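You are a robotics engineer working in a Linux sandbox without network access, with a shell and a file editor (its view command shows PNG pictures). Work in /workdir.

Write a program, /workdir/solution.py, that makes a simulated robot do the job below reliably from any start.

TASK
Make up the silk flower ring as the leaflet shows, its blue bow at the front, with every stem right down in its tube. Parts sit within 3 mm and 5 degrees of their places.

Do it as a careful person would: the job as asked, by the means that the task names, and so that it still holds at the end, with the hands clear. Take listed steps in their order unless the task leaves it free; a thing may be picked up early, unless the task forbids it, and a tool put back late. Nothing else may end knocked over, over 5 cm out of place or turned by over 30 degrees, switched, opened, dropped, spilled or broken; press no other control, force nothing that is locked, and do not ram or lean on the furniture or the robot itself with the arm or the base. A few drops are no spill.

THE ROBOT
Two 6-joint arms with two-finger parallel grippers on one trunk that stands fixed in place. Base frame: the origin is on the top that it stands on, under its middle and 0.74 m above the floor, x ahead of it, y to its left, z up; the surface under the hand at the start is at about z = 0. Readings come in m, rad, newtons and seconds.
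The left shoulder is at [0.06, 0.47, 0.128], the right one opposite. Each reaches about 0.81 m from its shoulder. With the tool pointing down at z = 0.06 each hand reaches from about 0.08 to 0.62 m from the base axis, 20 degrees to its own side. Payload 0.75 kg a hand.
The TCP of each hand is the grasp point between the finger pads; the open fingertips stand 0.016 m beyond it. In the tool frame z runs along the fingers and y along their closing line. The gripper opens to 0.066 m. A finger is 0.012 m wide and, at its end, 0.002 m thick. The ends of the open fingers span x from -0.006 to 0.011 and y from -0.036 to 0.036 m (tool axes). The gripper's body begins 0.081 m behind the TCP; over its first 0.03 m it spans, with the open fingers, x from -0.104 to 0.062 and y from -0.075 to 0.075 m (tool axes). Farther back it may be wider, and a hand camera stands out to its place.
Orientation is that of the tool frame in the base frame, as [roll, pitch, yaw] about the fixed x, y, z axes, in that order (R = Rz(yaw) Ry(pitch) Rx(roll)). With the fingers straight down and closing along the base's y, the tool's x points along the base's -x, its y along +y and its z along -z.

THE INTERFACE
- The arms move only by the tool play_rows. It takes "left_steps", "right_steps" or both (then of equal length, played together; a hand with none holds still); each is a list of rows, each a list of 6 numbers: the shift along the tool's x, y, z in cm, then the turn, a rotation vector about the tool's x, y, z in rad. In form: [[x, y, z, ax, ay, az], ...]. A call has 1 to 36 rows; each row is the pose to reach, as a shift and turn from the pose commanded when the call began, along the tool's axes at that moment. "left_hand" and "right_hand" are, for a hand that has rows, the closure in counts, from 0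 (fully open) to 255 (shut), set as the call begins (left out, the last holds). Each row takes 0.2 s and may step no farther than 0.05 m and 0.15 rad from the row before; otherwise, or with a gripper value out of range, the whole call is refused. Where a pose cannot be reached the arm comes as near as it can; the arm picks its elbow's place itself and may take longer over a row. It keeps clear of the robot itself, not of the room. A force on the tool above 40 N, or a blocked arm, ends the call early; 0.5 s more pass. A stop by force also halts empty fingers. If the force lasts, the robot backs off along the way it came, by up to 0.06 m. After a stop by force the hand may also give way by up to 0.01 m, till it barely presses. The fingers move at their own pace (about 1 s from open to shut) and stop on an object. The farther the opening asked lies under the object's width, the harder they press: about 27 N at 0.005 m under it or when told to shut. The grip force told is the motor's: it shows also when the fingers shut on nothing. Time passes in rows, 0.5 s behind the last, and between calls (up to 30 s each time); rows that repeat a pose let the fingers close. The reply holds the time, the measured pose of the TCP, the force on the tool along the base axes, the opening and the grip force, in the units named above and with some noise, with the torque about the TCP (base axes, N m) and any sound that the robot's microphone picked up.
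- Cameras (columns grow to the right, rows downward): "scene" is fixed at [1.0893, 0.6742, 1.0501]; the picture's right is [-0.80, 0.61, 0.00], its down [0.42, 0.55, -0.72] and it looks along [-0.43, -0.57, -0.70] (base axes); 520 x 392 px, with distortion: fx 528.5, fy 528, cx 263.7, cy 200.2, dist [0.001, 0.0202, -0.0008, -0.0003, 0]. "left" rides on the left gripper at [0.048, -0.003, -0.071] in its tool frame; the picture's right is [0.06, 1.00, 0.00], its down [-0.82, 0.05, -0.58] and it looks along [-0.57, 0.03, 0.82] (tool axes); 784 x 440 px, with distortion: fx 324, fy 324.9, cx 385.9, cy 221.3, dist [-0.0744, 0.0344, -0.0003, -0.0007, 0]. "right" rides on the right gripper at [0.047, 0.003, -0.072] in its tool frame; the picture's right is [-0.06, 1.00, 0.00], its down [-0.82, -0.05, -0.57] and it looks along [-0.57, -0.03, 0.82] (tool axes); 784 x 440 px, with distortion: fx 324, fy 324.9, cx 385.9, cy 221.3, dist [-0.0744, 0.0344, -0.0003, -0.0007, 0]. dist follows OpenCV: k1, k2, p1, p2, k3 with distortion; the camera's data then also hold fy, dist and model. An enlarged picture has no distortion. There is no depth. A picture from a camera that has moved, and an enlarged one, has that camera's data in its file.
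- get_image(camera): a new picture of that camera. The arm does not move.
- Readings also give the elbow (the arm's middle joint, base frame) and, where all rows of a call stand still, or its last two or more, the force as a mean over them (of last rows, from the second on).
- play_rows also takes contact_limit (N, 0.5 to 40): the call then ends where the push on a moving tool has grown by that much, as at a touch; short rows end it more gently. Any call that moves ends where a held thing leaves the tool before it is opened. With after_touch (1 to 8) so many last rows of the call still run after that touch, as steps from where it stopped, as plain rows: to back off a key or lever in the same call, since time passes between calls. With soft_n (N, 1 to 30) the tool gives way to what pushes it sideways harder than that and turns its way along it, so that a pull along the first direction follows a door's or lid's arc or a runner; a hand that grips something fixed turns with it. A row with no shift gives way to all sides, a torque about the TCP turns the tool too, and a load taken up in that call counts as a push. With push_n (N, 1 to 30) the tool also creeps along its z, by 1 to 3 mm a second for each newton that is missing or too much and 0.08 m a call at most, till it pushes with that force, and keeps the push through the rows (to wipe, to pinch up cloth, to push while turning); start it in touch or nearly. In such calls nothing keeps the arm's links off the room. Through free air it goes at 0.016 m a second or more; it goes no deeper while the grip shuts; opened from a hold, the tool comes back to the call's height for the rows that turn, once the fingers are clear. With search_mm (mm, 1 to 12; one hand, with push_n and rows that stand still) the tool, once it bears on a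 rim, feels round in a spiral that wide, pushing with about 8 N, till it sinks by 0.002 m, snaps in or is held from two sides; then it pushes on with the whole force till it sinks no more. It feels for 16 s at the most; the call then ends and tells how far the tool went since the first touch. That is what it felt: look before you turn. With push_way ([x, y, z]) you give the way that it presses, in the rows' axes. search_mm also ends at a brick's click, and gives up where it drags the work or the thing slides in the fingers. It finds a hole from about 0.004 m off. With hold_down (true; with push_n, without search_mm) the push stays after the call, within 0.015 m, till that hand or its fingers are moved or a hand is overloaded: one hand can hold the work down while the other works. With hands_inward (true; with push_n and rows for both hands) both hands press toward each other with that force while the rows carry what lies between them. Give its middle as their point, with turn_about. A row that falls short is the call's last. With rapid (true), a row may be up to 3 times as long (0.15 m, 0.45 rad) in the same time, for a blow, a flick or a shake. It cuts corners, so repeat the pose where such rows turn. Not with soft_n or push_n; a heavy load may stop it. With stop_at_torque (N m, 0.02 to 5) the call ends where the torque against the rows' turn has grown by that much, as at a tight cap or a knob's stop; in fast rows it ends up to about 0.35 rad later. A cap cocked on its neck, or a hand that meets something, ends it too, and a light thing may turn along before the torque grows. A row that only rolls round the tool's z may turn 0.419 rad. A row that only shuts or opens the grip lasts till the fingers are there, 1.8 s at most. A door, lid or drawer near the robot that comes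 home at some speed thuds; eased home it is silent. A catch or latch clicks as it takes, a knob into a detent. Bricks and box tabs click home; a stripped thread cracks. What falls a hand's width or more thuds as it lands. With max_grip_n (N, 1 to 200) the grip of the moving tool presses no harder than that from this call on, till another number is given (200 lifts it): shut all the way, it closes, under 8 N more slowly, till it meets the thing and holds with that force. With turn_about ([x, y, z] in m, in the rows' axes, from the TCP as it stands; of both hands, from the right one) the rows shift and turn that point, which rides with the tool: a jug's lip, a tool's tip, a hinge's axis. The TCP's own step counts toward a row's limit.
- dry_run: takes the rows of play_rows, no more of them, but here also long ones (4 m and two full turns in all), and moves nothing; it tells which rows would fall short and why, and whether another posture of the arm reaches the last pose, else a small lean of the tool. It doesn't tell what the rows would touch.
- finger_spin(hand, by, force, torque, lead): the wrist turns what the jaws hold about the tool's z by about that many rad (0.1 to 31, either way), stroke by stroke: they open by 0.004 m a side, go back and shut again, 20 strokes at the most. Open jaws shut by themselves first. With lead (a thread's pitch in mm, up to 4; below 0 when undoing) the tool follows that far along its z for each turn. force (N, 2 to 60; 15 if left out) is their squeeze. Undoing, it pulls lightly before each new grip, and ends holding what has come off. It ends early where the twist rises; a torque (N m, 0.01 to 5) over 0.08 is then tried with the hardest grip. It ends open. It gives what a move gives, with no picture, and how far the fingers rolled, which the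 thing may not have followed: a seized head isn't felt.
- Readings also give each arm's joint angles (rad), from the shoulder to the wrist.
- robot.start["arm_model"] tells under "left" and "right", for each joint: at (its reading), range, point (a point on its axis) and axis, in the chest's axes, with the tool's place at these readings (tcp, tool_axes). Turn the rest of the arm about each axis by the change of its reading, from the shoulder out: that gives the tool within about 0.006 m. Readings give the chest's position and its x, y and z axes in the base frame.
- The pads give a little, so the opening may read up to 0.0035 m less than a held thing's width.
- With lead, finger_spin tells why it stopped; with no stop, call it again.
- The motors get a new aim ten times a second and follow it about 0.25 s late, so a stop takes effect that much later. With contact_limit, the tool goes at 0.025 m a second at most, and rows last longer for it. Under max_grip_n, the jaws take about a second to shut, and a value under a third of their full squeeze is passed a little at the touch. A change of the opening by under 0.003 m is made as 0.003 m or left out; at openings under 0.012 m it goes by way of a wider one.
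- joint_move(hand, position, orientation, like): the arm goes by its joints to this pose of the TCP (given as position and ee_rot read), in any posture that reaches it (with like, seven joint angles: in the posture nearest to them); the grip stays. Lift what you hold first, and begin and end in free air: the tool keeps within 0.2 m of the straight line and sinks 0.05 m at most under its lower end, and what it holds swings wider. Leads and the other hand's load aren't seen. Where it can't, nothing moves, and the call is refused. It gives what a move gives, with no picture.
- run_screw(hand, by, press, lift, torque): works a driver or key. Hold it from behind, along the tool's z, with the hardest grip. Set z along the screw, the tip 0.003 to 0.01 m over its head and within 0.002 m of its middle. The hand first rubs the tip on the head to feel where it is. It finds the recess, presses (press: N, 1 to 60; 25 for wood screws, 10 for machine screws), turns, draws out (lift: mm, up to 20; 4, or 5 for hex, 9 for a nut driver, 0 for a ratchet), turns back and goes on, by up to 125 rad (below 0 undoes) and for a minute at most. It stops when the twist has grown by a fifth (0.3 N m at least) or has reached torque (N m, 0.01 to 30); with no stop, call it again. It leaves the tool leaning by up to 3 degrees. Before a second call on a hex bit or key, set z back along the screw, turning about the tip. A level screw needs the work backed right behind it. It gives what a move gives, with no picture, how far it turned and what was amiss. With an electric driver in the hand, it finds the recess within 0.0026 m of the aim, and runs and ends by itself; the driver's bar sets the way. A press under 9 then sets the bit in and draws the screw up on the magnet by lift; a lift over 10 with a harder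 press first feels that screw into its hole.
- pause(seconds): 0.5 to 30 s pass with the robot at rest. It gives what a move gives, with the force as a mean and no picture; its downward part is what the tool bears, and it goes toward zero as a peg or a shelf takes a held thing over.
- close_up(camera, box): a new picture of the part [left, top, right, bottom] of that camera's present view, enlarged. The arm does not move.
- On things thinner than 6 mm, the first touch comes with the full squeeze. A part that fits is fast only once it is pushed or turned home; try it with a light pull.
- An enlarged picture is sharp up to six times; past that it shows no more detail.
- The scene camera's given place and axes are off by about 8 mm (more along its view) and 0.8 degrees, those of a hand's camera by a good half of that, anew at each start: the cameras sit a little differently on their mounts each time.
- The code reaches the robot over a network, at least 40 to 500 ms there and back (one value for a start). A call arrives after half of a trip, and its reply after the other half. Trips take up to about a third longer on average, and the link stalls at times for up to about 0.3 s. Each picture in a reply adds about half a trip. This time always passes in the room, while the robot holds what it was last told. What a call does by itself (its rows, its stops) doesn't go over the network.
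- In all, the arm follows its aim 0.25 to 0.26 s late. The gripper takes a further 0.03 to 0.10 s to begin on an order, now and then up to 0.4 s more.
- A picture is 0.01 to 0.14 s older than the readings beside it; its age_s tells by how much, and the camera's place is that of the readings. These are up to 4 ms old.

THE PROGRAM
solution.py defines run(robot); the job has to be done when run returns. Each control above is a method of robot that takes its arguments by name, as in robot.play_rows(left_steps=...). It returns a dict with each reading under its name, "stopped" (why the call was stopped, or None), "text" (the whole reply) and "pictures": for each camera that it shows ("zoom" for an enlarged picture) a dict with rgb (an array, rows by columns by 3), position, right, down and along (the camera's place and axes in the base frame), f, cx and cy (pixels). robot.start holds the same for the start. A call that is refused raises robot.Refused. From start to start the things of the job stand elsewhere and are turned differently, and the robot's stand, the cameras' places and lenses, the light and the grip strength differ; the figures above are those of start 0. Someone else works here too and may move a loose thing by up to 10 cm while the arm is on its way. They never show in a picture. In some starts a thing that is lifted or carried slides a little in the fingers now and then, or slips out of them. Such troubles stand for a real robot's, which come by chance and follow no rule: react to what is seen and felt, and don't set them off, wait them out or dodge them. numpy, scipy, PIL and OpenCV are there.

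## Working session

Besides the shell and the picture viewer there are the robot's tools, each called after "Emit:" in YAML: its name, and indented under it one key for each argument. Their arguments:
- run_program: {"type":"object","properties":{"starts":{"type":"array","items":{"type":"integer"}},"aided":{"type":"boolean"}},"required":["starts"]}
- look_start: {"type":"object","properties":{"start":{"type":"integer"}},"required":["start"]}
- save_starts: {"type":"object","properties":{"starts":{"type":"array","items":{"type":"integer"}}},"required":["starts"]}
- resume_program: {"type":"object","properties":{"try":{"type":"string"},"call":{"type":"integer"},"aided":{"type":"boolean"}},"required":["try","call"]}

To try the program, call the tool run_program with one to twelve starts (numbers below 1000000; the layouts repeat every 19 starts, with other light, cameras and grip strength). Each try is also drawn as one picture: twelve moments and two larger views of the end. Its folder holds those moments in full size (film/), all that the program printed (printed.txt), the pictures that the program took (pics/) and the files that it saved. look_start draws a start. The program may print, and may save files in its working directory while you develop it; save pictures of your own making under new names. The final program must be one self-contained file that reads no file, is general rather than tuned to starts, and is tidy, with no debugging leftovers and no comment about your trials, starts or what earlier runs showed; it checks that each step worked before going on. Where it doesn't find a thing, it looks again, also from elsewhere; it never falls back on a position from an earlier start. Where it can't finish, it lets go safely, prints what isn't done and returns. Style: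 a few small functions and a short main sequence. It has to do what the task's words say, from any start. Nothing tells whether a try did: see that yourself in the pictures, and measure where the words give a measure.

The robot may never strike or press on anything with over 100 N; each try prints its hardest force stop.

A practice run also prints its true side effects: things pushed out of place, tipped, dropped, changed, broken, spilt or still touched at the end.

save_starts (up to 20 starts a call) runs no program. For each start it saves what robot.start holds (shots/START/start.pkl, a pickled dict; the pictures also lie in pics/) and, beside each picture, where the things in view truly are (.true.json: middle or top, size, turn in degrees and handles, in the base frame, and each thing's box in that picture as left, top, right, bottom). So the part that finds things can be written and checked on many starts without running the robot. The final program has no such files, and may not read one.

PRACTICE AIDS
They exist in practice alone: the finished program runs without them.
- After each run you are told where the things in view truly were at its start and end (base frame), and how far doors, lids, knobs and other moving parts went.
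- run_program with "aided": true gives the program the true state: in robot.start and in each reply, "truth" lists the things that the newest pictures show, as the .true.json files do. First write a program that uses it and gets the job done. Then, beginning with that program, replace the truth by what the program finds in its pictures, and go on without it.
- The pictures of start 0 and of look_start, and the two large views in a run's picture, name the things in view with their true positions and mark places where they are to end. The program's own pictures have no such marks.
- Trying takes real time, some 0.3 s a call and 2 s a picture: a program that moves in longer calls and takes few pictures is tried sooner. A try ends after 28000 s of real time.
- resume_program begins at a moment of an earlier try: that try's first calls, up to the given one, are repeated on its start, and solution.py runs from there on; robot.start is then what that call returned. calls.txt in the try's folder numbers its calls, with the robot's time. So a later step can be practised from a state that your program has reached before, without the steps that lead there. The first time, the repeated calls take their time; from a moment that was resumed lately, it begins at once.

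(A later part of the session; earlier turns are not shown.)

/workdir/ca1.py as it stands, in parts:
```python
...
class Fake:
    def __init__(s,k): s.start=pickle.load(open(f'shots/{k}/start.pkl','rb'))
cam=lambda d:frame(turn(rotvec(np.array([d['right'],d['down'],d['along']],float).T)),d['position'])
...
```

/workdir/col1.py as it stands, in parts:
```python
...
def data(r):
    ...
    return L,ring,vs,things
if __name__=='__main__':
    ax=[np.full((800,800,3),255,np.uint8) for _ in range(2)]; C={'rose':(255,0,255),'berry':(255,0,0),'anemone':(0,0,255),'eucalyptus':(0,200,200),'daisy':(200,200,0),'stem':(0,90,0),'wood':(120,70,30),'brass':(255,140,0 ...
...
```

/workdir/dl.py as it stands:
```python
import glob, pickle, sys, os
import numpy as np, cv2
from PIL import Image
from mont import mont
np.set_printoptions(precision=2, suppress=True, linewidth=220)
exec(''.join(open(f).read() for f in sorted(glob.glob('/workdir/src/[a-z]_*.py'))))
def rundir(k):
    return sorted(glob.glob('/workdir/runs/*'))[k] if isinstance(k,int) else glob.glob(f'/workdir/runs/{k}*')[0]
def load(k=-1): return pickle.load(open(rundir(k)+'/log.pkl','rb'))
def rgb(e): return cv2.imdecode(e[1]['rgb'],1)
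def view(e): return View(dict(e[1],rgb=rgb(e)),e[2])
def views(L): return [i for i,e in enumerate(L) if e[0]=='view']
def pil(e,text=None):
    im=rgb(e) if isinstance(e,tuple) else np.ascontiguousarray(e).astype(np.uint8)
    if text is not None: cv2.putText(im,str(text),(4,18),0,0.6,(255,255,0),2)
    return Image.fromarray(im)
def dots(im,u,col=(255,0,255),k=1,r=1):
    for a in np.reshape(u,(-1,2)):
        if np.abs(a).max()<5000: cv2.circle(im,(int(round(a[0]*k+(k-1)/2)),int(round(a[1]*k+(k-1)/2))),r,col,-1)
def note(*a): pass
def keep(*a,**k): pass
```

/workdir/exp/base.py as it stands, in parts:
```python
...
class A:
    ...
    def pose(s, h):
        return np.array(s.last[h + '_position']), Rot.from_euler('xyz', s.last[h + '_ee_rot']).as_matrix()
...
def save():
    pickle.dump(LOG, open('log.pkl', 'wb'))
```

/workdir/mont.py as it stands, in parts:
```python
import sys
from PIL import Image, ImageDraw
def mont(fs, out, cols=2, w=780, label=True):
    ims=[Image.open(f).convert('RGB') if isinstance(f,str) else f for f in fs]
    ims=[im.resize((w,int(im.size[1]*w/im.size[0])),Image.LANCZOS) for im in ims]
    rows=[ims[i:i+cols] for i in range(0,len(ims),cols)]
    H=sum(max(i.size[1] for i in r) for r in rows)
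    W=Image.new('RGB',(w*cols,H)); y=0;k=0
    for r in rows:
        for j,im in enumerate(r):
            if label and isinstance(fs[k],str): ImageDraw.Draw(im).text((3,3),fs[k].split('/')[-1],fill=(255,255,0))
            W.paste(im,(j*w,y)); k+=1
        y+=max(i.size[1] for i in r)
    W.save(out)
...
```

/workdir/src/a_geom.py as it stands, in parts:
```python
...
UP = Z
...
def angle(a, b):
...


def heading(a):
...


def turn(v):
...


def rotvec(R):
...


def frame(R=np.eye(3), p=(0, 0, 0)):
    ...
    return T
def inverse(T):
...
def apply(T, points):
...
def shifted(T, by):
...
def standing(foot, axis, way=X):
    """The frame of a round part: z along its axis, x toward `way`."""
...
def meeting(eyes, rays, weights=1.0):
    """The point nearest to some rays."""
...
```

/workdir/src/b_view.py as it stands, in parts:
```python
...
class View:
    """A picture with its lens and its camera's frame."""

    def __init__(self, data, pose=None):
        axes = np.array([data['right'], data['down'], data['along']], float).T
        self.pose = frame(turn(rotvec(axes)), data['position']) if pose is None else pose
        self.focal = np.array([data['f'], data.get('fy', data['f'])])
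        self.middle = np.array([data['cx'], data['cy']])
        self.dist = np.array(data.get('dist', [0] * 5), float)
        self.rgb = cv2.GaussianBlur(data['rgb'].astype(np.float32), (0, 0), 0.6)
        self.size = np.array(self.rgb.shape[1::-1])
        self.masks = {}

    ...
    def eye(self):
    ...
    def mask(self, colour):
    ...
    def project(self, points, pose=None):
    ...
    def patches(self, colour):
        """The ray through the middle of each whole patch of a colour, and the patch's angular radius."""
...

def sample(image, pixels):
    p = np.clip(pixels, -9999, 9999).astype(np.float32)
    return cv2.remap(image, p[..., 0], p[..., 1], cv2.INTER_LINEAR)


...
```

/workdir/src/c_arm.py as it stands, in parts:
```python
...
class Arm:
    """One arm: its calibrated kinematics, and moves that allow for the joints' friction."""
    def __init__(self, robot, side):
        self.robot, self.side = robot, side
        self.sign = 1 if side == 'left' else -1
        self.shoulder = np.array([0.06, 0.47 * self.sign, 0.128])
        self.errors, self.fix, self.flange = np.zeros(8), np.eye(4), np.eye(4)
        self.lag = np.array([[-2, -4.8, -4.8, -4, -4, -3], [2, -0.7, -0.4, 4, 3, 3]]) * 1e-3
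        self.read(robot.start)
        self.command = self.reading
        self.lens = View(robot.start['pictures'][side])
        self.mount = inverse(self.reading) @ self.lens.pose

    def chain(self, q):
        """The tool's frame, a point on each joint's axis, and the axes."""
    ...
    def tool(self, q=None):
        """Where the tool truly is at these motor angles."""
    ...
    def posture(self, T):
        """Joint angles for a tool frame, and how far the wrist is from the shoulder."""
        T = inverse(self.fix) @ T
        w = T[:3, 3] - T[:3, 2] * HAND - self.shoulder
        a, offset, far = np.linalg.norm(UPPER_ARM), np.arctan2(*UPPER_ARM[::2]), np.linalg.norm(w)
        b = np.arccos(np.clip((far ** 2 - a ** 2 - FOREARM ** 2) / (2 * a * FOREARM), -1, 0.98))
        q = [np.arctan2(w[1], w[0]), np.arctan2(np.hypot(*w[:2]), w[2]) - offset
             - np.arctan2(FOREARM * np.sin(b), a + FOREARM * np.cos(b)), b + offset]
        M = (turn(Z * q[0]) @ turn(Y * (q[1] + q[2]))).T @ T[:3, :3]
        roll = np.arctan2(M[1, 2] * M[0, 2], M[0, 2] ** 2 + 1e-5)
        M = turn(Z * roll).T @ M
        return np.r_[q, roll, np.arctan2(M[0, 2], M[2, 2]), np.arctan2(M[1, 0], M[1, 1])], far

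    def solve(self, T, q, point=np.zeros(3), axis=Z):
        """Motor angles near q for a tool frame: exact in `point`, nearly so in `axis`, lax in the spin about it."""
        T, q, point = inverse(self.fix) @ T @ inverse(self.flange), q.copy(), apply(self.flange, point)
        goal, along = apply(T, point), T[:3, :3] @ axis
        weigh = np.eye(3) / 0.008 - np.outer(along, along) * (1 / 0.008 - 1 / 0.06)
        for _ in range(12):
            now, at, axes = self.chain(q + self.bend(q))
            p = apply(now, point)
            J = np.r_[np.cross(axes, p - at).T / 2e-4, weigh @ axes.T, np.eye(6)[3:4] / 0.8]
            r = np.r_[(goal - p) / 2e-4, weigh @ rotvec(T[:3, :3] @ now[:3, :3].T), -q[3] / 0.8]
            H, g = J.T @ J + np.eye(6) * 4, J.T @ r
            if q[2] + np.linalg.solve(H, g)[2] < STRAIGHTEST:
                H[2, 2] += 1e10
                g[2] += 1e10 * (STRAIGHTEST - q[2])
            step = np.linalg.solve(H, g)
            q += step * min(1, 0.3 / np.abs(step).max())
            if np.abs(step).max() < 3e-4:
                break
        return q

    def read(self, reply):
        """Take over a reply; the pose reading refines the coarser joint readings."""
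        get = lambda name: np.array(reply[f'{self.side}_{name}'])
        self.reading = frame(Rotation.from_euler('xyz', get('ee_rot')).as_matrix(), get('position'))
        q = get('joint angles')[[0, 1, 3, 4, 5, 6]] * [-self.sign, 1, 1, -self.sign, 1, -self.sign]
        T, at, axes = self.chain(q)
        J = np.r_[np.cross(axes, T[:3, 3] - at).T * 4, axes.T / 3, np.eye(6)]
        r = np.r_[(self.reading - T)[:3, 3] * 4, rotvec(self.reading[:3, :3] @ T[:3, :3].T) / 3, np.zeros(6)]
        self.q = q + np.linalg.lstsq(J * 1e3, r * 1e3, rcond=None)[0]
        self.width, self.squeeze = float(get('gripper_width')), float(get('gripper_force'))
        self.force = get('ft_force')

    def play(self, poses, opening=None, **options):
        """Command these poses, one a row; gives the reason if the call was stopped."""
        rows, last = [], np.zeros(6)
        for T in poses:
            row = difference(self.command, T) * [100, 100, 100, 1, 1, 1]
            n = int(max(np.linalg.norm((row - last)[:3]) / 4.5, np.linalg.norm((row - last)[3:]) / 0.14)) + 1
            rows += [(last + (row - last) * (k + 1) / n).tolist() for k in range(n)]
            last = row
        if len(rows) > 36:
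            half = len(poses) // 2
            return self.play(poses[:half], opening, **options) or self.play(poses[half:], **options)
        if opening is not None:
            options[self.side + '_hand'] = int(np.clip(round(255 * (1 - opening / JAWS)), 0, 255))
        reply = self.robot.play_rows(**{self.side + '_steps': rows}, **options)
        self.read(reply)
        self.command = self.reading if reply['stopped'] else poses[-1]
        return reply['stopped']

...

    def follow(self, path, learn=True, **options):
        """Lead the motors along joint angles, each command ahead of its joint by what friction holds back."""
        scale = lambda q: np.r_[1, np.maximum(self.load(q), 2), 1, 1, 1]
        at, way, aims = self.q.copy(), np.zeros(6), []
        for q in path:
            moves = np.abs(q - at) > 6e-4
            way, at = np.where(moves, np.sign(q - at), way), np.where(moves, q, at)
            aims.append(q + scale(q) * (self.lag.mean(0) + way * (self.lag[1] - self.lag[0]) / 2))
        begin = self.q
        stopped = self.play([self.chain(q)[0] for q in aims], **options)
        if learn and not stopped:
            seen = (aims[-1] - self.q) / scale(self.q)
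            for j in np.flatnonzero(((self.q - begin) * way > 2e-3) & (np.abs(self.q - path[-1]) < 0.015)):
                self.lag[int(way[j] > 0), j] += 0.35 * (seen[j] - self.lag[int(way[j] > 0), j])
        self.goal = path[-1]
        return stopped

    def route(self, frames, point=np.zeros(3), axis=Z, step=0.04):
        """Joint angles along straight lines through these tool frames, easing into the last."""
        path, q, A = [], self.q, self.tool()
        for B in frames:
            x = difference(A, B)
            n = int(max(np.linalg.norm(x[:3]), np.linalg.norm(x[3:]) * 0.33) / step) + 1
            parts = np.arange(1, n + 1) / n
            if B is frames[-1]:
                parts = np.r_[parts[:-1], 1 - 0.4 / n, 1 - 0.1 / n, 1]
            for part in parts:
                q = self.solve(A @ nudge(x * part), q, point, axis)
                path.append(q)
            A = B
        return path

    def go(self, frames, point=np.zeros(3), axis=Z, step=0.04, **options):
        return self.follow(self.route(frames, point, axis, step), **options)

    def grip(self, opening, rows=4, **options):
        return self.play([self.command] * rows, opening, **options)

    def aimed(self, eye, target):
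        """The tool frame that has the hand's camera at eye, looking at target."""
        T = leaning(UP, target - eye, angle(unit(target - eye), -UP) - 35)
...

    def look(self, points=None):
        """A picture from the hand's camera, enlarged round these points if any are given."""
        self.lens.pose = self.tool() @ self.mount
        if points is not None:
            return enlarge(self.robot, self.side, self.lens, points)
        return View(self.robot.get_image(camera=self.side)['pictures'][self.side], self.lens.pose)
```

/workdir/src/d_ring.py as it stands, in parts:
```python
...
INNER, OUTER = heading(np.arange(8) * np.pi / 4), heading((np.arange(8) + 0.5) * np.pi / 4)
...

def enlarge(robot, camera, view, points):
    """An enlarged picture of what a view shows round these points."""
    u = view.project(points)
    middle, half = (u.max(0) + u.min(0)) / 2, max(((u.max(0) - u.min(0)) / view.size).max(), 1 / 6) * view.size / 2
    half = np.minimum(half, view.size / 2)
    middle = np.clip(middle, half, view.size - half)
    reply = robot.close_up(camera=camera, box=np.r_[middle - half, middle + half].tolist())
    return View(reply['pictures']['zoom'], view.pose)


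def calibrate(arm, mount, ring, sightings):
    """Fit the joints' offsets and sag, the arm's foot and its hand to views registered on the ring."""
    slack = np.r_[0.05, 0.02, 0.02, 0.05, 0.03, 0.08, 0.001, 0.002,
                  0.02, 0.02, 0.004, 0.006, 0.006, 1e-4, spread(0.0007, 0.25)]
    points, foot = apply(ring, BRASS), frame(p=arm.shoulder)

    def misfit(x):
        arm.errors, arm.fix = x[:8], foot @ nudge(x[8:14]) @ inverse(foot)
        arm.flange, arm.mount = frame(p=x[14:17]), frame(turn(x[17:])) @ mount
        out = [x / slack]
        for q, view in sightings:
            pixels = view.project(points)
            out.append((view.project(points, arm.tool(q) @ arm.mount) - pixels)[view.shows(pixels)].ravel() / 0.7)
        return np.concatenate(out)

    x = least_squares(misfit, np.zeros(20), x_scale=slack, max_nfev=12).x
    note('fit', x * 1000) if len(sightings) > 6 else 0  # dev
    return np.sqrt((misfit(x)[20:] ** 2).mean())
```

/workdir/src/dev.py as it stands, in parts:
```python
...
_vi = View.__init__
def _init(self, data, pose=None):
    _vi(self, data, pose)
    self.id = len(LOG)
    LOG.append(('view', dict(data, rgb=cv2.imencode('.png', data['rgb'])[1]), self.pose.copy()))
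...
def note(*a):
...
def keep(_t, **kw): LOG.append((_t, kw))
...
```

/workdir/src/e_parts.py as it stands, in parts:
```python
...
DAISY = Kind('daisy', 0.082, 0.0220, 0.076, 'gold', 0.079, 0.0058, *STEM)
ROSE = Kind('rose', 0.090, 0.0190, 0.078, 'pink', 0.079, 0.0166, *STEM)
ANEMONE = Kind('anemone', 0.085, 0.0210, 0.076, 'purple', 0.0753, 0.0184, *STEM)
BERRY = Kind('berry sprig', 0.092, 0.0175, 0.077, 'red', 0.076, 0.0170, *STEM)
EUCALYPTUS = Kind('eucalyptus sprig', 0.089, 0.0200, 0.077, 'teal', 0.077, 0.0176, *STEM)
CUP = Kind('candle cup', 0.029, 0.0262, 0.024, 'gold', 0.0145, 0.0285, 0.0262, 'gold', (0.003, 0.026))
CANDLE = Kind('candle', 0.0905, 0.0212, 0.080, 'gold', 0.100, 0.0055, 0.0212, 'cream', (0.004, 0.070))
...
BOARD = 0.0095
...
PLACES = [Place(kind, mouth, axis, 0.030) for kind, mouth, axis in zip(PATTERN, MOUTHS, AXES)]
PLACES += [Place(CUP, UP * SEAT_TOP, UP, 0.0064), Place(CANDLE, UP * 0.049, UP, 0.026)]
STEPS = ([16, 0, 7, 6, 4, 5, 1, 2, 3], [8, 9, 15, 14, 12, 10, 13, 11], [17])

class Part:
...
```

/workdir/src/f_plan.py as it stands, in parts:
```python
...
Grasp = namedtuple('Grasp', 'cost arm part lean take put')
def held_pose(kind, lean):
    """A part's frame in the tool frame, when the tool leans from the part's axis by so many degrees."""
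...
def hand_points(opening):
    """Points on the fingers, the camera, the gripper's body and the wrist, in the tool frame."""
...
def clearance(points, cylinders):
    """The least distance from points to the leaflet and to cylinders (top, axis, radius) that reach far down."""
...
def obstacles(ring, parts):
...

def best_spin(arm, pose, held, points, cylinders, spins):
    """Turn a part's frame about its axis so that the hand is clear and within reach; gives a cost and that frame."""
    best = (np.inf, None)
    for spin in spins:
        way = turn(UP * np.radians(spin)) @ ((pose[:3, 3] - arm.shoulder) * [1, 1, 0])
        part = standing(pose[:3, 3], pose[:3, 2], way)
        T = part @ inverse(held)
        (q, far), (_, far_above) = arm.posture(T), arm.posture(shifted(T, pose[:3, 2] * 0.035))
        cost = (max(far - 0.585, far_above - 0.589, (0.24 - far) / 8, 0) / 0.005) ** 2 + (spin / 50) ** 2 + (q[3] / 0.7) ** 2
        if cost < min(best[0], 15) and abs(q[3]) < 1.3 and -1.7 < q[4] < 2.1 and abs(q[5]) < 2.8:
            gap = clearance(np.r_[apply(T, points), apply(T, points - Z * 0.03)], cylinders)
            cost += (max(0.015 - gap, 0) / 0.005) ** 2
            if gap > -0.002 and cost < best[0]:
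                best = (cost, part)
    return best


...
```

```bash
cd /workdir && cat > t2.py <<'E'
from dl import *
import json
s=pickle.load(open('shots/0/start.pkl','rb'))
for side in ('left','right'):
    m=s['arm_model'][side]
    print(side,[ (j['range']) for j in m['joints']] if 'joints' in m else m)
for k in range(19):
    T={}
    for f in glob.glob(f'shots/{k}/pics/*.true.json'):
        d=json.load(open(f)); d=d['things'] if isinstance(d,dict) and 'things' in d else d
        for t in d: T[(t['name'],tuple(t['centre']))]=t
    b=[t for t in T.values() if 'base' in t['name']][0]
    print(k,b['centre'][:2],b['yaw']-90,len(T),' '.join(f"{t['name'].replace('silk ','')[:3]}({t['centre'][0]*100:.0f},{t['centre'][1]*100:.0f})" for t in sorted(T.values(),key=lambda t:t['centre'][1]) if t is not b) if k<5 else '')
E
python t2.py; ls shots/0 shots/0/pics
```

```text
left {'at': [0.94876, 0.54978, 0.0, 0.71367, 0.00035, 1.8956, 0.94335], 'range': [[-3.05433, 3.05433], [-1.81514, 1.22173], [0.0, 0.0], [0.03491, 3.10669], [-3.05433, 3.05433], [-1.8326, 2.19911], [-3.05433, 3.05433]], 'point': [[0.06, 0.47, -0.048], [0.06, 0.47, 0.0], [0.06, 0.47, 0.0], [0.1809, 0.3013, 0.2247], [0.292, 0.1464, 0.2852], [0.3475, 0.069, 0.3155], [0.3464, 0.0704, 0.2107]], 'axis': [[0.0, 0.0, -1.0], [0.8127, 0.5827, 0.0], [0.0, 0.0, 0.0], [0.8127, 0.5827, 0.0], [-0.5554, 0.7746, -0.3026], [0.8128, 0.5826, -0.0004], [0.0105, -0.014, 0.9998]], 'slides': [False, False, False, False, False, False, False], 'tcp': [0.3455, 0.0717, 0.1158], 'tool_axes': [[-0.9999, 0.0046, 0.0098], [0.0048, 0.9999, 0.0139], [-0.0097, 0.014, -0.9999]]}
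right {'at': [0.70441, 0.10036, 0.0, 1.48056, -0.00035, 1.57586, 0.69988], 'range': [[-3.05433, 3.05433], [-1.81514, 1.22173], [0.0, 0.0], [0.03491, 3.10669], [-3.05433, 3.05433], [-1.8326, 2.19911], [-3.05433, 3.05433]], 'point': [[0.06, -0.47, -0.048], [0.06, -0.47, 0.0], [0.06, -0.47, 0.0], [0.1281, -0.4122, 0.2926], [0.2805, -0.2827, 0.2905], [0.3567, -0.2179, 0.2895], [0.3555, -0.219, 0.1848]], 'axis': [[0.0, 0.0, 1.0], [-0.6475, 0.762, 0.0], [0.0, 0.0, 0.0], [-0.6475, 0.762, 0.0], [0.762, 0.6475, -0.0102], [-0.6475, 0.762, -0.0003], [-0.0115, -0.0101, -0.9999]], 'slides': [False, False, False, False, False, False, False], 'tcp': [0.3544, -0.2199, 0.0898], 'tool_axes': [[-0.9999, -0.0037, 0.0107], [-0.0038, 0.9999, -0.0101], [-0.0107, -0.0101, -0.9999]]}
0 [0.487, -0.066] 2.0 16 ber(57,-43) ros(47,-42) euc(38,-42) ane(57,-35) dai(48,-35) ros(39,-34) ber(49,-27) dai(40,-26) euc(47,15) ros(56,16) euc(56,23) ros(47,24) ane(47,31) euc(38,31) ber(56,31)
1 [0.467, -0.048] 10.0 16 ber(57,-44) ros(48,-43) euc(39,-43) ane(57,-36) dai(48,-36) ros(40,-35) ber(49,-28) dai(40,-27) ros(52,16) euc(42,18) euc(52,24) ros(44,26) ber(54,32) ane(45,33) euc(36,34)
2 [0.441, -0.057] 0.0 16 ber(55,-42) ros(46,-41) euc(37,-41) ane(55,-34) dai(46,-34) ros(37,-33) ber(47,-26) dai(38,-26) euc(47,14) ros(56,16) ros(46,23) euc(55,24) euc(36,29) ane(45,30) ber(54,31)
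3 [0.454, -0.055] -2.0 16 ros(47,-41) euc(38,-41) ber(56,-40) dai(47,-33) ros(38,-33) ane(56,-32) dai(38,-25) ber(47,-25) euc(46,17) ros(56,18) ros(46,25) euc(54,26) euc(36,32) ane(45,32) ber(54,34)
4 [0.494, -0.038] -1.0 16 ros(47,-44) euc(38,-44) ber(56,-44) dai(47,-36) ros(38,-36) ane(56,-36) dai(38,-28) ber(47,-28) euc(48,15) ros(57,15) euc(57,23) ros(48,23) ane(48,31) euc(39,31) ber(57,31)
5 [0.499, -0.024] 0.0 16 
6 [0.449, -0.068] 3.0 16 
7 [0.49, -0.035] 4.0 16 
8 [0.457, -0.033] -4.0 16 
9 [0.5, -0.05] -8.0 16 
10 [0.457, -0.05] 12.0 16 
11 [0.447, -0.062] -2.0 16 
12 [0.479, -0.04] -6.0 16 
13 [0.456, -0.059] -1.0 16 
14 [0.479, -0.056] -4.0 16 
15 [0.469, -0.041] -1.0 16 
16 [0.449, -0.062] 7.0 16 
17 [0.481, -0.052] 10.0 16 
18 [0.467, -0.037] 6.0 16 
shots/0:
pics
start.pkl

shots/0/pics:
000_left.json
000_left.png
000_left.true.json
000_right.json
000_right.png
000_right.true.json
000_scene.json
000_scene.png
000_scene.true.json
```

```bash
cd /workdir && cp -r src src_v1 && python - <<'E'
import re
p='src/c_arm.py'; s=open(p).read()
s=s.replace('''        self.mount = inverse(self.reading) @ self.lens.pose

''','''        self.mount = self.given = inverse(self.reading) @ self.lens.pose

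''')
s=s.replace('''        roll = np.arctan2(M[1, 2] * M[0, 2], M[0, 2] ** 2 + 1e-5)
        M = turn(Z * roll).T @ M
        return np.r_[q, roll, np.arctan2(M[0, 2], M[2, 2]), np.arctan2(M[1, 0], M[1, 1])], far
''','''        wrist = np.arctan2([M[1, 2], np.hypot(*M[2, :2]), M[2, 1]], [M[0, 2], M[2, 2], -M[2, 0]])
        return np.r_[q, wrist], far
''')
s=s.replace('''            J = np.r_[np.cross(axes, p - at).T / 2e-4, weigh @ axes.T, np.eye(6)[3:4] / 0.8]
            r = np.r_[(goal - p) / 2e-4, weigh @ rotvec(T[:3, :3] @ now[:3, :3].T), -q[3] / 0.8]
''','''            J = np.r_[np.cross(axes, p - at).T / 2e-4, weigh @ axes.T]
            r = np.r_[(goal - p) / 2e-4, weigh @ rotvec(T[:3, :3] @ now[:3, :3].T)]
''')
a=s.index('    def read(self, reply):'); b=s.index('    def play(self')
s=s[:a]+'''    def read(self, reply):
        get = lambda name: np.array(reply[f'{self.side}_{name}'])
        self.q = get('joint angles')[[0, 1, 3, 4, 5, 6]] * [-self.sign, 1, 1, -self.sign, 1, -self.sign]
        self.width = float(get('gripper_width'))
        self.force = get('ft_force')  # dev
        self.refine(frame(Rotation.from_euler('xyz', get('ee_rot')).as_matrix(), get('position')))

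    def refine(self, reading):
        """Bring the joint angles in line with a pose reading, which is finer than theirs."""
        T, at, axes = self.chain(self.q)
        J = np.r_[np.cross(axes, T[:3, 3] - at).T * 4, axes.T / 3, np.eye(6) / 4]
        r = np.r_[(reading - T)[:3, 3] * 4, rotvec(reading[:3, :3] @ T[:3, :3].T) / 3, np.zeros(6)]
        self.q, self.reading = self.q + np.linalg.lstsq(J, r, rcond=None)[0], reading

'''+s[b:]
a=s.index('    def follow(self'); b=s.index('    def grip(self')
s=s[:a]+'''    def follow(self, path, learn=True, **options):
        """Lead the motors along joint angles, each command ahead of its joint by what friction holds back."""
        scale = lambda q: np.r_[1, np.maximum(self.load(q), 2), 1, 1, 1]
        at, way, aims = self.q, np.zeros(6), []
        for q in path:
            moves = np.abs(q - at) > 6e-4
            way, at = np.where(moves, np.sign(q - at), way), np.where(moves, q, at)
            aims.append(q + scale(q) * (self.lag.mean(0) + way * (self.lag[1] - self.lag[0]) / 2))
        begin = self.q  # dev
        stopped = self.play([self.chain(q)[0] for q in aims + aims[-1:] * 2], **options)
        keep('follow', side=self.side, begin=begin, path=np.array(path), aims=np.array(aims), end=self.q, way=way, scale=scale(self.q), learn=learn, lag=self.lag.copy(), stopped=stopped)  # dev
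        short = path[-1] - self.q
        if learn and not stopped and np.abs(short).max() < 0.05:
            for j in np.flatnonzero(way):
                self.lag[int(way[j] > 0), j] += 0.35 * np.clip(short[j], -0.008, 0.008) / scale(self.q)[j]
        return stopped

    def route(self, frames, point, axis, step):
        """Joint angles that take a point straight through these tool frames, the wrist's joints turning evenly."""
        path = [self.q]
        for B in frames:
            first, last = path[-1], self.solve(B, self.posture(B)[0], point, axis)
            a, b = apply(self.tool(first), point), apply(B, point)
            n = int(max(np.linalg.norm(b - a), np.abs(last - first).max() * 0.33) / step) + 1
            parts = np.arange(1, n + 1) / n
            for part in np.r_[parts[:-1], 1 - 0.4 / n, 1 - 0.1 / n, 1] if B is frames[-1] else parts:
                q = first + (last - first) * part
                T = self.tool(q)
                path.append(self.solve(shifted(T, a + (b - a) * part - apply(T, point)), q, point, axis))
        return path[1:]

    def go(self, frames, point=np.zeros(3), axis=Z, step=0.04, within=None, **options):
        """Move through tool frames; with `within`, correct till the point is that near its place across the axis."""
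        stopped = self.follow(self.route(frames, point, axis, step), **options)
        for _ in range(3 if within else 0):
            off = (apply(self.tool(), point) - apply(frames[-1], point)) @ frames[-1][:3, :3]
            note('      off', off * 1000, axis)  # dev
            if stopped or np.linalg.norm(off - axis * (off @ axis) * 0.75) < within:
                break
            stopped = self.follow(self.route(frames[-1:], point, axis, step), **options)
        return stopped

'''+s[b:]
a=s.index('    def look(self')
s=s[:a]+'''    def look(self, points=None):
        """A picture from the hand's camera, enlarged round these points if any are given."""
        self.lens.pose = self.tool() @ self.mount
        view = picture(self.robot, self.side, self.lens, points)
        self.refine(view.pose @ inverse(self.given))
        view.pose = self.tool() @ self.mount
        keep('look', id=view.id, pose=view.pose, side=self.side, q=self.q)  # dev
        return view
'''
open(p,'w').write(s)

p='src/d_ring.py'; s=open(p).read()
a=s.index('def enlarge('); b=s.index('def calibrate(')
s=s[:a]+s[b:]
open(p,'w').write(s)

p='src/b_view.py'; s=open(p).read()
s=s.replace('''    def __init__(self, data, pose=None):
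        axes = np.array([data['right'], data['down'], data['along']], float).T
        self.pose = frame(turn(rotvec(axes)), data['position']) if pose is None else pose
''','''    def __init__(self, data):
        axes = np.array([data['right'], data['down'], data['along']], float).T
        self.pose = frame(turn(rotvec(axes)), data['position'])
''')
s=s.replace('''def sample(image''','''def picture(robot, camera, lens, points=None):
    """A new picture; with points, enlarged round where the camera's lens shows them."""
    if points is None:
        return View(robot.get_image(camera=camera)['pictures'][camera])
    u = lens.project(points)
    half = np.clip(((u.max(0) - u.min(0)) / lens.size).max(), 1 / 6, 1) * lens.size / 2
    middle = np.clip((u.max(0) + u.min(0)) / 2, half, lens.size - half)
    return View(robot.close_up(camera=camera, box=np.r_[middle - half, middle + half].tolist())['pictures']['zoom'])


def sample(image''')
open(p,'w').write(s)

p='src/dev.py'; s=open(p).read()
s=s.replace('''def _init(self, data, pose=None):
    _vi(self, data, pose)''','''def _init(self, data):
    _vi(self, data)''')
open(p,'w').write(s)
p='dl.py'; s=open(p).read()
s=s.replace("def view(e): return View(dict(e[1],rgb=rgb(e)),e[2])","def view(e,pose=None):\n    v=View(dict(e[1],rgb=rgb(e))); v.pose=e[2] if pose is None else pose; return v")
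open(p,'w').write(s)

p='src/f_plan.py'; s=open(p).read()
a=s.index('def best_spin(')
s=s[:a]+'''def best_spin(arm, pose, held, opening, cylinders, spins):
    """Turn a part's frame about its axis so that the hand is clear and within reach; gives a cost and that frame."""
    best, points = (np.inf, None), np.concatenate([hand_points(opening) - Z * back for back in (0, 0.03, 0.06)])
    for spin in spins:
        way = turn(UP * np.radians(spin)) @ ((pose[:3, 3] - arm.shoulder) * [1, 1, 0])
        part = standing(pose[:3, 3], pose[:3, 2], way)
        T = part @ inverse(held)
        q, far = zip(*(arm.posture(U) for U in (T, shifted(T, pose[:3, 2] * 0.035), T @ frame(p=-Z * 0.06))))
        roll, bend, twist = np.abs(q).T[3:]
        cost = (max(far[0] - 0.585, far[1] - 0.589, (0.24 - min(far)) / 8, 0) / 0.005) ** 2 + (spin / 50) ** 2 \\
            + (roll[0] / 0.9) ** 2 + (max(0.5 - bend.min(), 0) / 0.1) ** 2
        if cost < min(best[0], 25) and roll.max() < 2.4 and 0.25 < bend.min() and bend.max() < 2.1 and twist.max() < 2.8:
            gap = clearance(apply(T, points), cylinders)
            cost += (max(0.015 - gap, 0) / 0.004) ** 2
            if gap > -0.002 and cost < best[0]:
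                best = (cost, part)
    return best


def choose_grasp(arm, sources, target, ring, parts):
    """The easiest way for an arm to take one of these parts to a target pose, or None."""
    kind, best = sources[0].kind, None
    spins = [0, 15, -15, 30, -30, 45, -45, 60, -60, 75, -75, 90, -90, 110, -110]
    for part in sources:
        cylinders = obstacles(ring, [p for p in parts if p is not part])
        for lean in range(5, 71, 5):
            held, cost = held_pose(kind, lean), ((lean - 15) / 15) ** 2
            if best and cost > best.cost:
                continue
            putting, put = best_spin(arm, target, held, 2 * kind.radius + 0.008, cylinders, spins[:7])
            if put is not None:
                taking, take = best_spin(arm, part.pose, held, 2 * kind.radius + 0.02, cylinders, spins)
                if take is not None and (not best or cost + taking + putting < best.cost):
                    best = Grasp(cost + taking + putting, arm, part, lean, take, put)
    return best
'''
open(p,'w').write(s)
p='src/e_parts.py'; s=open(p).read()
s=s.replace("STEPS = ([16, 0, 7, 6, 4, 5, 1, 2, 3], [8, 9, 15, 14, 12, 10, 13, 11], [17])","STEPS = ([16, 0, 7, 5, 6, 1, 3, 2, 4], [8, 15, 14, 9, 10, 13, 11, 12], [17])")
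open(p,'w').write(s)
E
cat > pl2.py <<'E'
from dl import *
import json,time
class Fake:
    def __init__(s,k): s.start=pickle.load(open(f'shots/{k}/start.pkl','rb'))
NAMES={'ber':BERRY,'ros':ROSE,'euc':EUCALYPTUS,'ane':ANEMONE,'dai':DAISY}
def layout(k):
    d=json.load(open(f'shots/{k}/pics/000_scene.true.json')); d=d['things'] if isinstance(d,dict) and 'things' in d else d
    b=[t for t in d if 'base' in t['name']][0]; yaw=np.radians(b['yaw']-90); ring=frame(turn(UP*yaw),np.r_[b['centre'][:2],0]-heading(yaw)*0.0025)
    parts=[Part(NAMES[t['name'].replace('silk ','')[:3]],frame(p=np.r_[t['centre'][:2],BOARD])) for t in d if t is not b and t['name'].replace('silk ','')[:3] in NAMES]
    P=lambda kind,s:[p.pose[:3,3] for p in parts if p.kind is kind and p.pose[1,3]*s>0]
    ane=P(ANEMONE,-1)[0]; dai=min(P(DAISY,-1),key=lambda p:p[1]); ber=max(P(BERRY,-1),key=lambda p:p[1])
    parts.append(Part(CUP,frame(p=ber+ane-dai)))
    r0,r1=sorted(P(ROSE,1),key=lambda p:p[0]); e=min(P(EUCALYPTUS,1),key=lambda p:p[1])
    parts.append(Part(CANDLE,frame(p=2*e-r1))); parts.append(Part(BERRY,frame(p=r0+e-r1)))
    return ring,parts
if __name__=='__main__':
  for k in map(int,sys.argv[1:]):
    ring,parts=layout(k); arms=[Arm(Fake(0),s) for s in ('left','right')]; print(k,len(parts),ring[:2,3]); t0=time.time()
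    for i in [11 if j==-1 else j for j in sum(([-1,13] if j==13 else [j] for j in sum(STEPS,[])),[])]:
        P=PLACES[i]; target=ring@standing(P.mouth-P.axis*P.depth,P.axis)
        G=[]
        for a in arms:
            src=[p for p in parts if p.kind is P.kind and (p.place is None or (i==13 and p.place==11))]
            if src: G.append(choose_grasp(a,src,target,ring,parts))
        G=[g for g in G if g]
        if not G: print('  ',i,P.kind.name,'NONE'); continue
        g=min(G,key=lambda g:g.cost); H=inverse(held_pose(P.kind,g.lean)); cyl=obstacles(ring,[p for p in parts if p is not g.part]); out=[]
        for F,o in ((g.take,.02),(g.put,.008)):
            T=F@H; q,far=g.arm.posture(T); out+=['|',round(far*1000),round(clearance(apply(T,hand_points(2*P.kind.radius+o)),cyl)*1000),round(angle(T[:3,2],-UP)),q[3:].round(1)]
        if g.cost>6: print('  ',i,P.kind.name[:5],g.arm.side[0],round(g.cost,1),'lean',g.lean,g.part.pose[:2,3],*out)
        g.part.pose=target; g.part.place=i
    print('  t',round(time.time()-t0))
E
(python pl2.py 0 1 2 3 4 5 6 7 8 > o1.txt &  python pl2.py 9 10 11 12 13 14 15 16 17 18 > o2.txt; wait); cat o1.txt o2.txt | cut -c1-130
```

```text
0 18 [ 0.48 -0.07]
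   16 candl r 8.3 lean 10 [ 0.57 -0.27] | 547 5 10 [-0.2  1.2  1.1] | 565 11 10 [ 0.   1.2 -0. ]
   8 berry l 15.0 lean 60 [0.56 0.31] | 428 37 60 [-1.4  0.9  2. ] | 582 10 50 [-0.1  0.6 -0.3]
   15 eucal r 6.4 lean 45 [ 0.38 -0.42] | 241 45 45 [-1.2  0.6  1.8] | 566 14 37 [ 0.4  0.9 -0.2]
  t 4
1 18 [ 0.46 -0.05]
   16 candl r 6.4 lean 5 [ 0.58 -0.28] | 554 7 5 [-0.1  1.3  1.1] | 581 12 5 [-0.   1.4  0. ]
   8 berry l 6.1 lean 45 [0.54 0.32] | 402 29 45 [-1.   0.6  1.5] | 574 13 39 [-0.2  0.8 -0.2]
   15 eucal r 8.3 lean 45 [ 0.39 -0.43] | 243 52 45 [-1.2  0.6  1.8] | 578 13 35 [ 0.4  1.  -0.2]
  t 4
2 18 [ 0.44 -0.06]
   16 candl r 8.3 lean 10 [ 0.56 -0.26] | 534 5 10 [-0.2  1.2  1.2] | 540 11 10 [ 0.   1.1 -0. ]
   8 berry l 8.1 lean 50 [0.54 0.31] | 390 33 50 [-1.3  0.6  1.7] | 575 13 41 [-0.2  0.8 -0.2]
  t 4
3 18 [ 0.45 -0.05]
   16 candl r 6.7 lean 5 [ 0.56 -0.25] | 548 7 5 [-0.1  1.3  1.1] | 568 12 5 [ 0.   1.3 -0. ]
   8 berry l 10.3 lean 55 [0.54 0.34] | 405 39 55 [-1.3  0.9  2. ] | 575 13 44 [-0.1  0.7 -0.2]
  t 4
4 18 [ 0.49 -0.04]
   16 candl r 11.1 lean 10 [ 0.56 -0.28] | 532 5 10 [-0.2  1.2  1.2] | 589 11 10 [-0.   1.4  0. ]
   8 berry l 13.5 lean 60 [0.57 0.31] | 435 36 60 [-1.4  0.9  2. ] | 580 12 48 [-0.1  0.6 -0.3]
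   15 eucal r 7.0 lean 45 [ 0.38 -0.44] | 235 64 45 [ 1.2  0.6 -1.8] | 576 13 39 [ 0.5  0.9 -0.2]
  t 4
5 18 [ 0.5  -0.02]
   16 candl r 11.7 lean 20 [ 0.55 -0.27] | 563 6 20 [-0.3  1.5  2.1] | 567 11 20 [-0.   1.1  0. ]
   8 berry l 13.1 lean 60 [0.55 0.33] | 413 37 60 [-1.4  0.9  2.1] | 573 11 48 [-0.1  0.6 -0.3]
   15 eucal r 9.3 lean 50 [ 0.36 -0.42] | 243 65 50 [ 1.2  0.9 -2.1] | 577 12 38 [0.2 0.8 0.2]
  t 4
6 18 [ 0.45 -0.07]
   16 candl r 6.3 lean 5 [ 0.55 -0.26] | 536 7 5 [-0.1  1.2  1.1] | 555 12 5 [ 0.   1.3 -0. ]
   8 berry l 8.7 lean 50 [0.55 0.31] | 402 29 50 [-1.2  0.6  1.7] | 579 12 42 [-0.2  0.8 -0.2]
  t 4
7 18 [ 0.49 -0.04]
   16 candl r 10.6 lean 10 [ 0.55 -0.28] | 521 5 10 [-0.2  1.2  1.2] | 589 11 10 [-0.   1.4  0. ]
   8 berry l 11.0 lean 55 [0.52 0.34] | 392 39 55 [-1.3  0.9  2. ] | 574 11 45 [-0.2  0.7 -0.2]
   15 eucal r 8.7 lean 50 [ 0.36 -0.43] | 244 65 50 [ 1.2  0.9 -2.1] | 572 12 42 [ 0.5  0.8 -0.2]
  t 4
8 18 [ 0.45 -0.03]
   8 berry l 10.1 lean 55 [0.56 0.32] | 424 34 55 [-1.3  0.9  1.9] | 570 14 43 [-0.1  0.7 -0.2]
  t 4
9 18 [ 0.5  -0.05]
   16 candl r 7.7 lean 10 [ 0.55 -0.26] | 553 11 10 [ 0.2  1.4 -2. ] | 586 11 10 [ 0.   1.3 -0. ]
   8 berry l 31.4 lean 65 [0.56 0.33] | 456 43 65 [-1.3  1.2  2.1] | 592 6 56 [-0.5  0.6  0.2]
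  t 4
10 18 [ 0.45 -0.05]
   15 eucal r 6.9 lean 45 [ 0.38 -0.44] | 234 47 45 [-1.2  0.6  1.8] | 574 13 35 [ 0.4  1.  -0.2]
  t 4
11 18 [ 0.44 -0.06]
   8 berry l 10.5 lean 55 [0.53 0.34] | 396 38 55 [-1.3  0.9  2. ] | 574 12 44 [-0.1  0.7 -0.2]
  t 4
12 18 [ 0.48 -0.04]
   16 candl r 10.4 lean 10 [ 0.57 -0.29] | 538 4 10 [-0.2  1.2  1.2] | 578 11 10 [ 0.   1.3 -0. ]
   8 berry l 15.9 lean 60 [0.55 0.32] | 408 36 60 [-1.4  0.9  2.1] | 583 10 47 [-0.1  0.7 -0.3]
  t 4
13 18 [ 0.45 -0.06]
   8 berry l 10.6 lean 55 [0.54 0.34] | 405 40 55 [-1.3  0.9  2. ] | 576 12 45 [-0.1  0.7 -0.2]
  t 4
14 18 [ 0.48 -0.06]
   8 berry l 17.9 lean 60 [0.53 0.32] | 441 44 60 [-1.2  1.1  2.1] | 587 11 48 [-0.1  0.7 -0.3]
  t 4
15 18 [ 0.47 -0.04]
   16 candl r 8.3 lean 10 [ 0.57 -0.29] | 536 5 10 [-0.2  1.2  1.2] | 570 11 10 [ 0.   1.3 -0. ]
   8 berry l 10.2 lean 55 [0.54 0.33] | 409 36 55 [-1.3  0.9  2. ] | 575 13 44 [-0.1  0.7 -0.2]
  t 4
16 18 [ 0.45 -0.06]
   16 candl r 6.3 lean 5 [ 0.55 -0.26] | 540 7 5 [-0.1  1.3  1.1] | 559 12 5 [ 0.   1.3 -0. ]
   8 berry l 6.1 lean 45 [0.55 0.34] | 404 18 45 [ 1.   0.6 -1.5] | 578 13 39 [-0.2  0.8 -0.2]
  t 4
17 18 [ 0.48 -0.05]
   16 candl r 8.3 lean 10 [ 0.57 -0.27] | 541 5 10 [-0.2  1.2  1.2] | 570 11 10 [-0.   1.3  0. ]
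   8 berry l 9.3 lean 50 [0.56 0.33] | 401 29 50 [-1.2  0.6  1.7] | 573 10 43 [-0.2  0.7 -0.2]
   15 eucal r 8.7 lean 50 [ 0.38 -0.42] | 256 65 50 [ 1.2  0.9 -2.1] | 571 12 39 [ 0.4  0.9 -0.2]
  t 4
18 18 [ 0.46 -0.04]
   16 candl r 7.7 lean 5 [ 0.55 -0.27] | 533 9 5 [-0.1  1.2  1.1] | 589 12 5 [-0.   1.5  0. ]
   8 berry l 6.9 lean 45 [0.54 0.32] | 402 31 45 [-1.   0.6  1.5] | 581 14 37 [-0.2  0.9 -0.2]
   15 eucal r 6.5 lean 45 [ 0.37 -0.43] | 228 37 45 [-1.2  0.6  1.8] | 573 14 37 [ 0.4  1.  -0.2]
  t 4
```

```bash
cd /workdir && cat > t3.py <<'E'
from col1 import *
ims=[]
for r in ('009_start0','009_start5'):
    L,ring,vs,things=data(r)
    for v in vs:
        if v.k=='ring' or (v.k in (1,) and v.cam=='left'):
            im=np.ascontiguousarray(v.rgb).astype(np.uint8); m=v.mask('blue')>0.5; im[m]=(0,255,255)
            dots(im,v.project(apply(ring,INNER*0.122+UP*0.02)))
            ims.append(pil(im,f'{r} {v.cam}'))
    seen=[(v.eye,p[:3],p[3]) for v in vs for p in v.patches('blue') if np.linalg.norm(np.cross(p[:3],apply(ring,[0.125,0,0.02])-v.eye))<0.02]
    e,d,s=map(np.array,zip(*seen)); P=meeting(e,d); print(len(e),apply(inverse(ring),P)*1000,s*np.linalg.norm(e-P,axis=1)*1000)
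W=max(i.width for i in ims); out=Image.new('RGB',(520+784,880))
for k,i in enumerate(ims): out.paste(i,(0 if i.width==520 else 520,440*(k//2)))
out.save('v/m.png')
E
python t3.py
```

```text
1 [  57.24  -97.69 -129.75] [11.79]Traceback (most recent call last):
  File "/workdir/t3.py", line 11, in <module>
    e,d,s=map(np.array,zip(*seen)); P=meeting(e,d); print(len(e),apply(inverse(ring),P)*1000,s*np.linalg.norm(e-P,axis=1)*1000)
    ^^^^^
ValueError: not enough values to unpack (expected 3, got 0)
```

View /workdir/v/m.png

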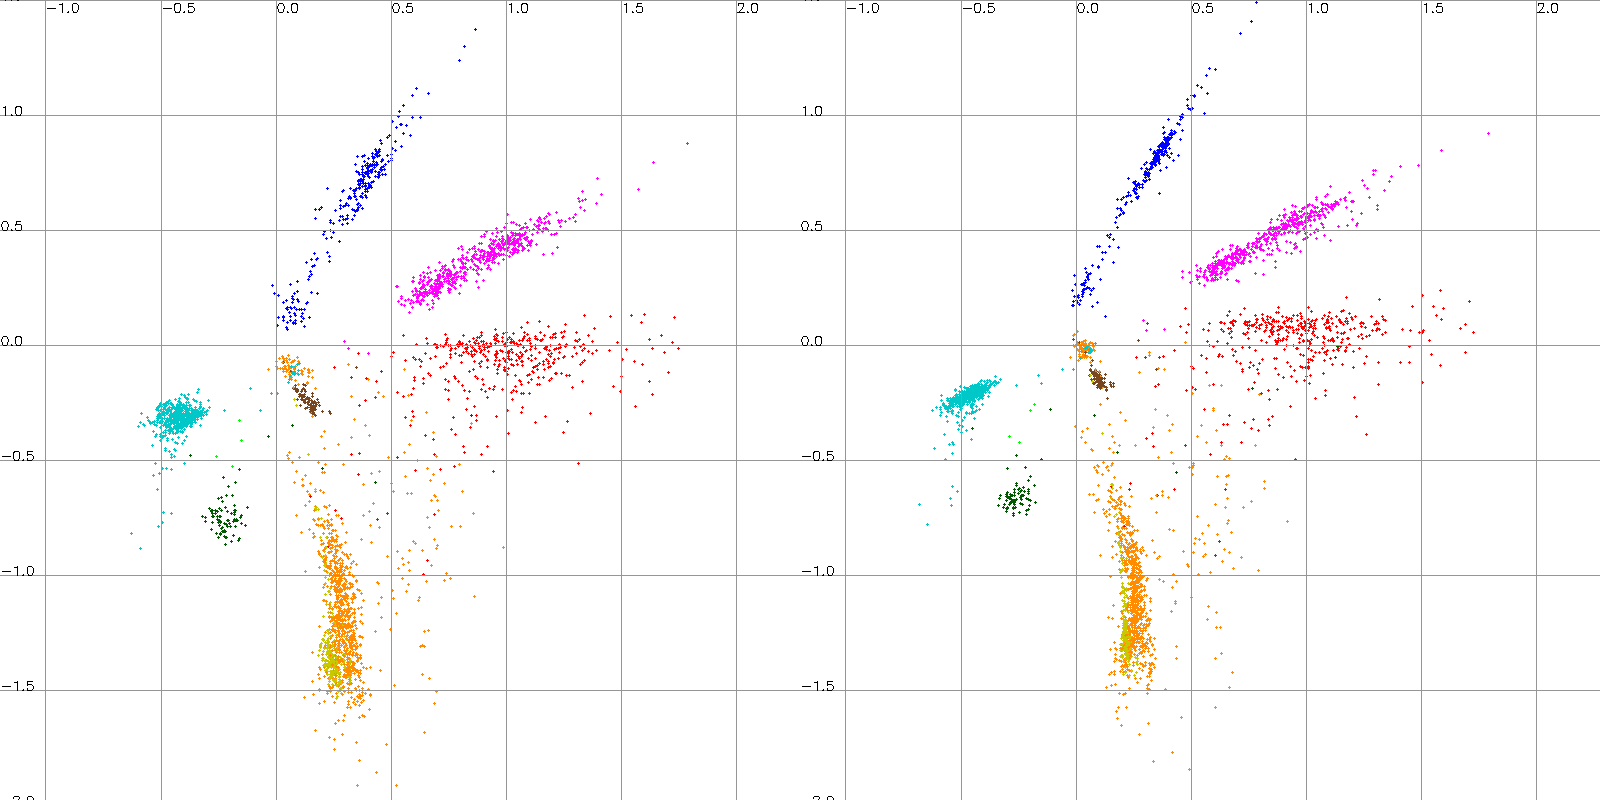

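```bash
cd /workdir && sed -i '/seen=\[/d;/e,d,s=map/d' t3.py && python t3.py
```

```text
(no output)
```

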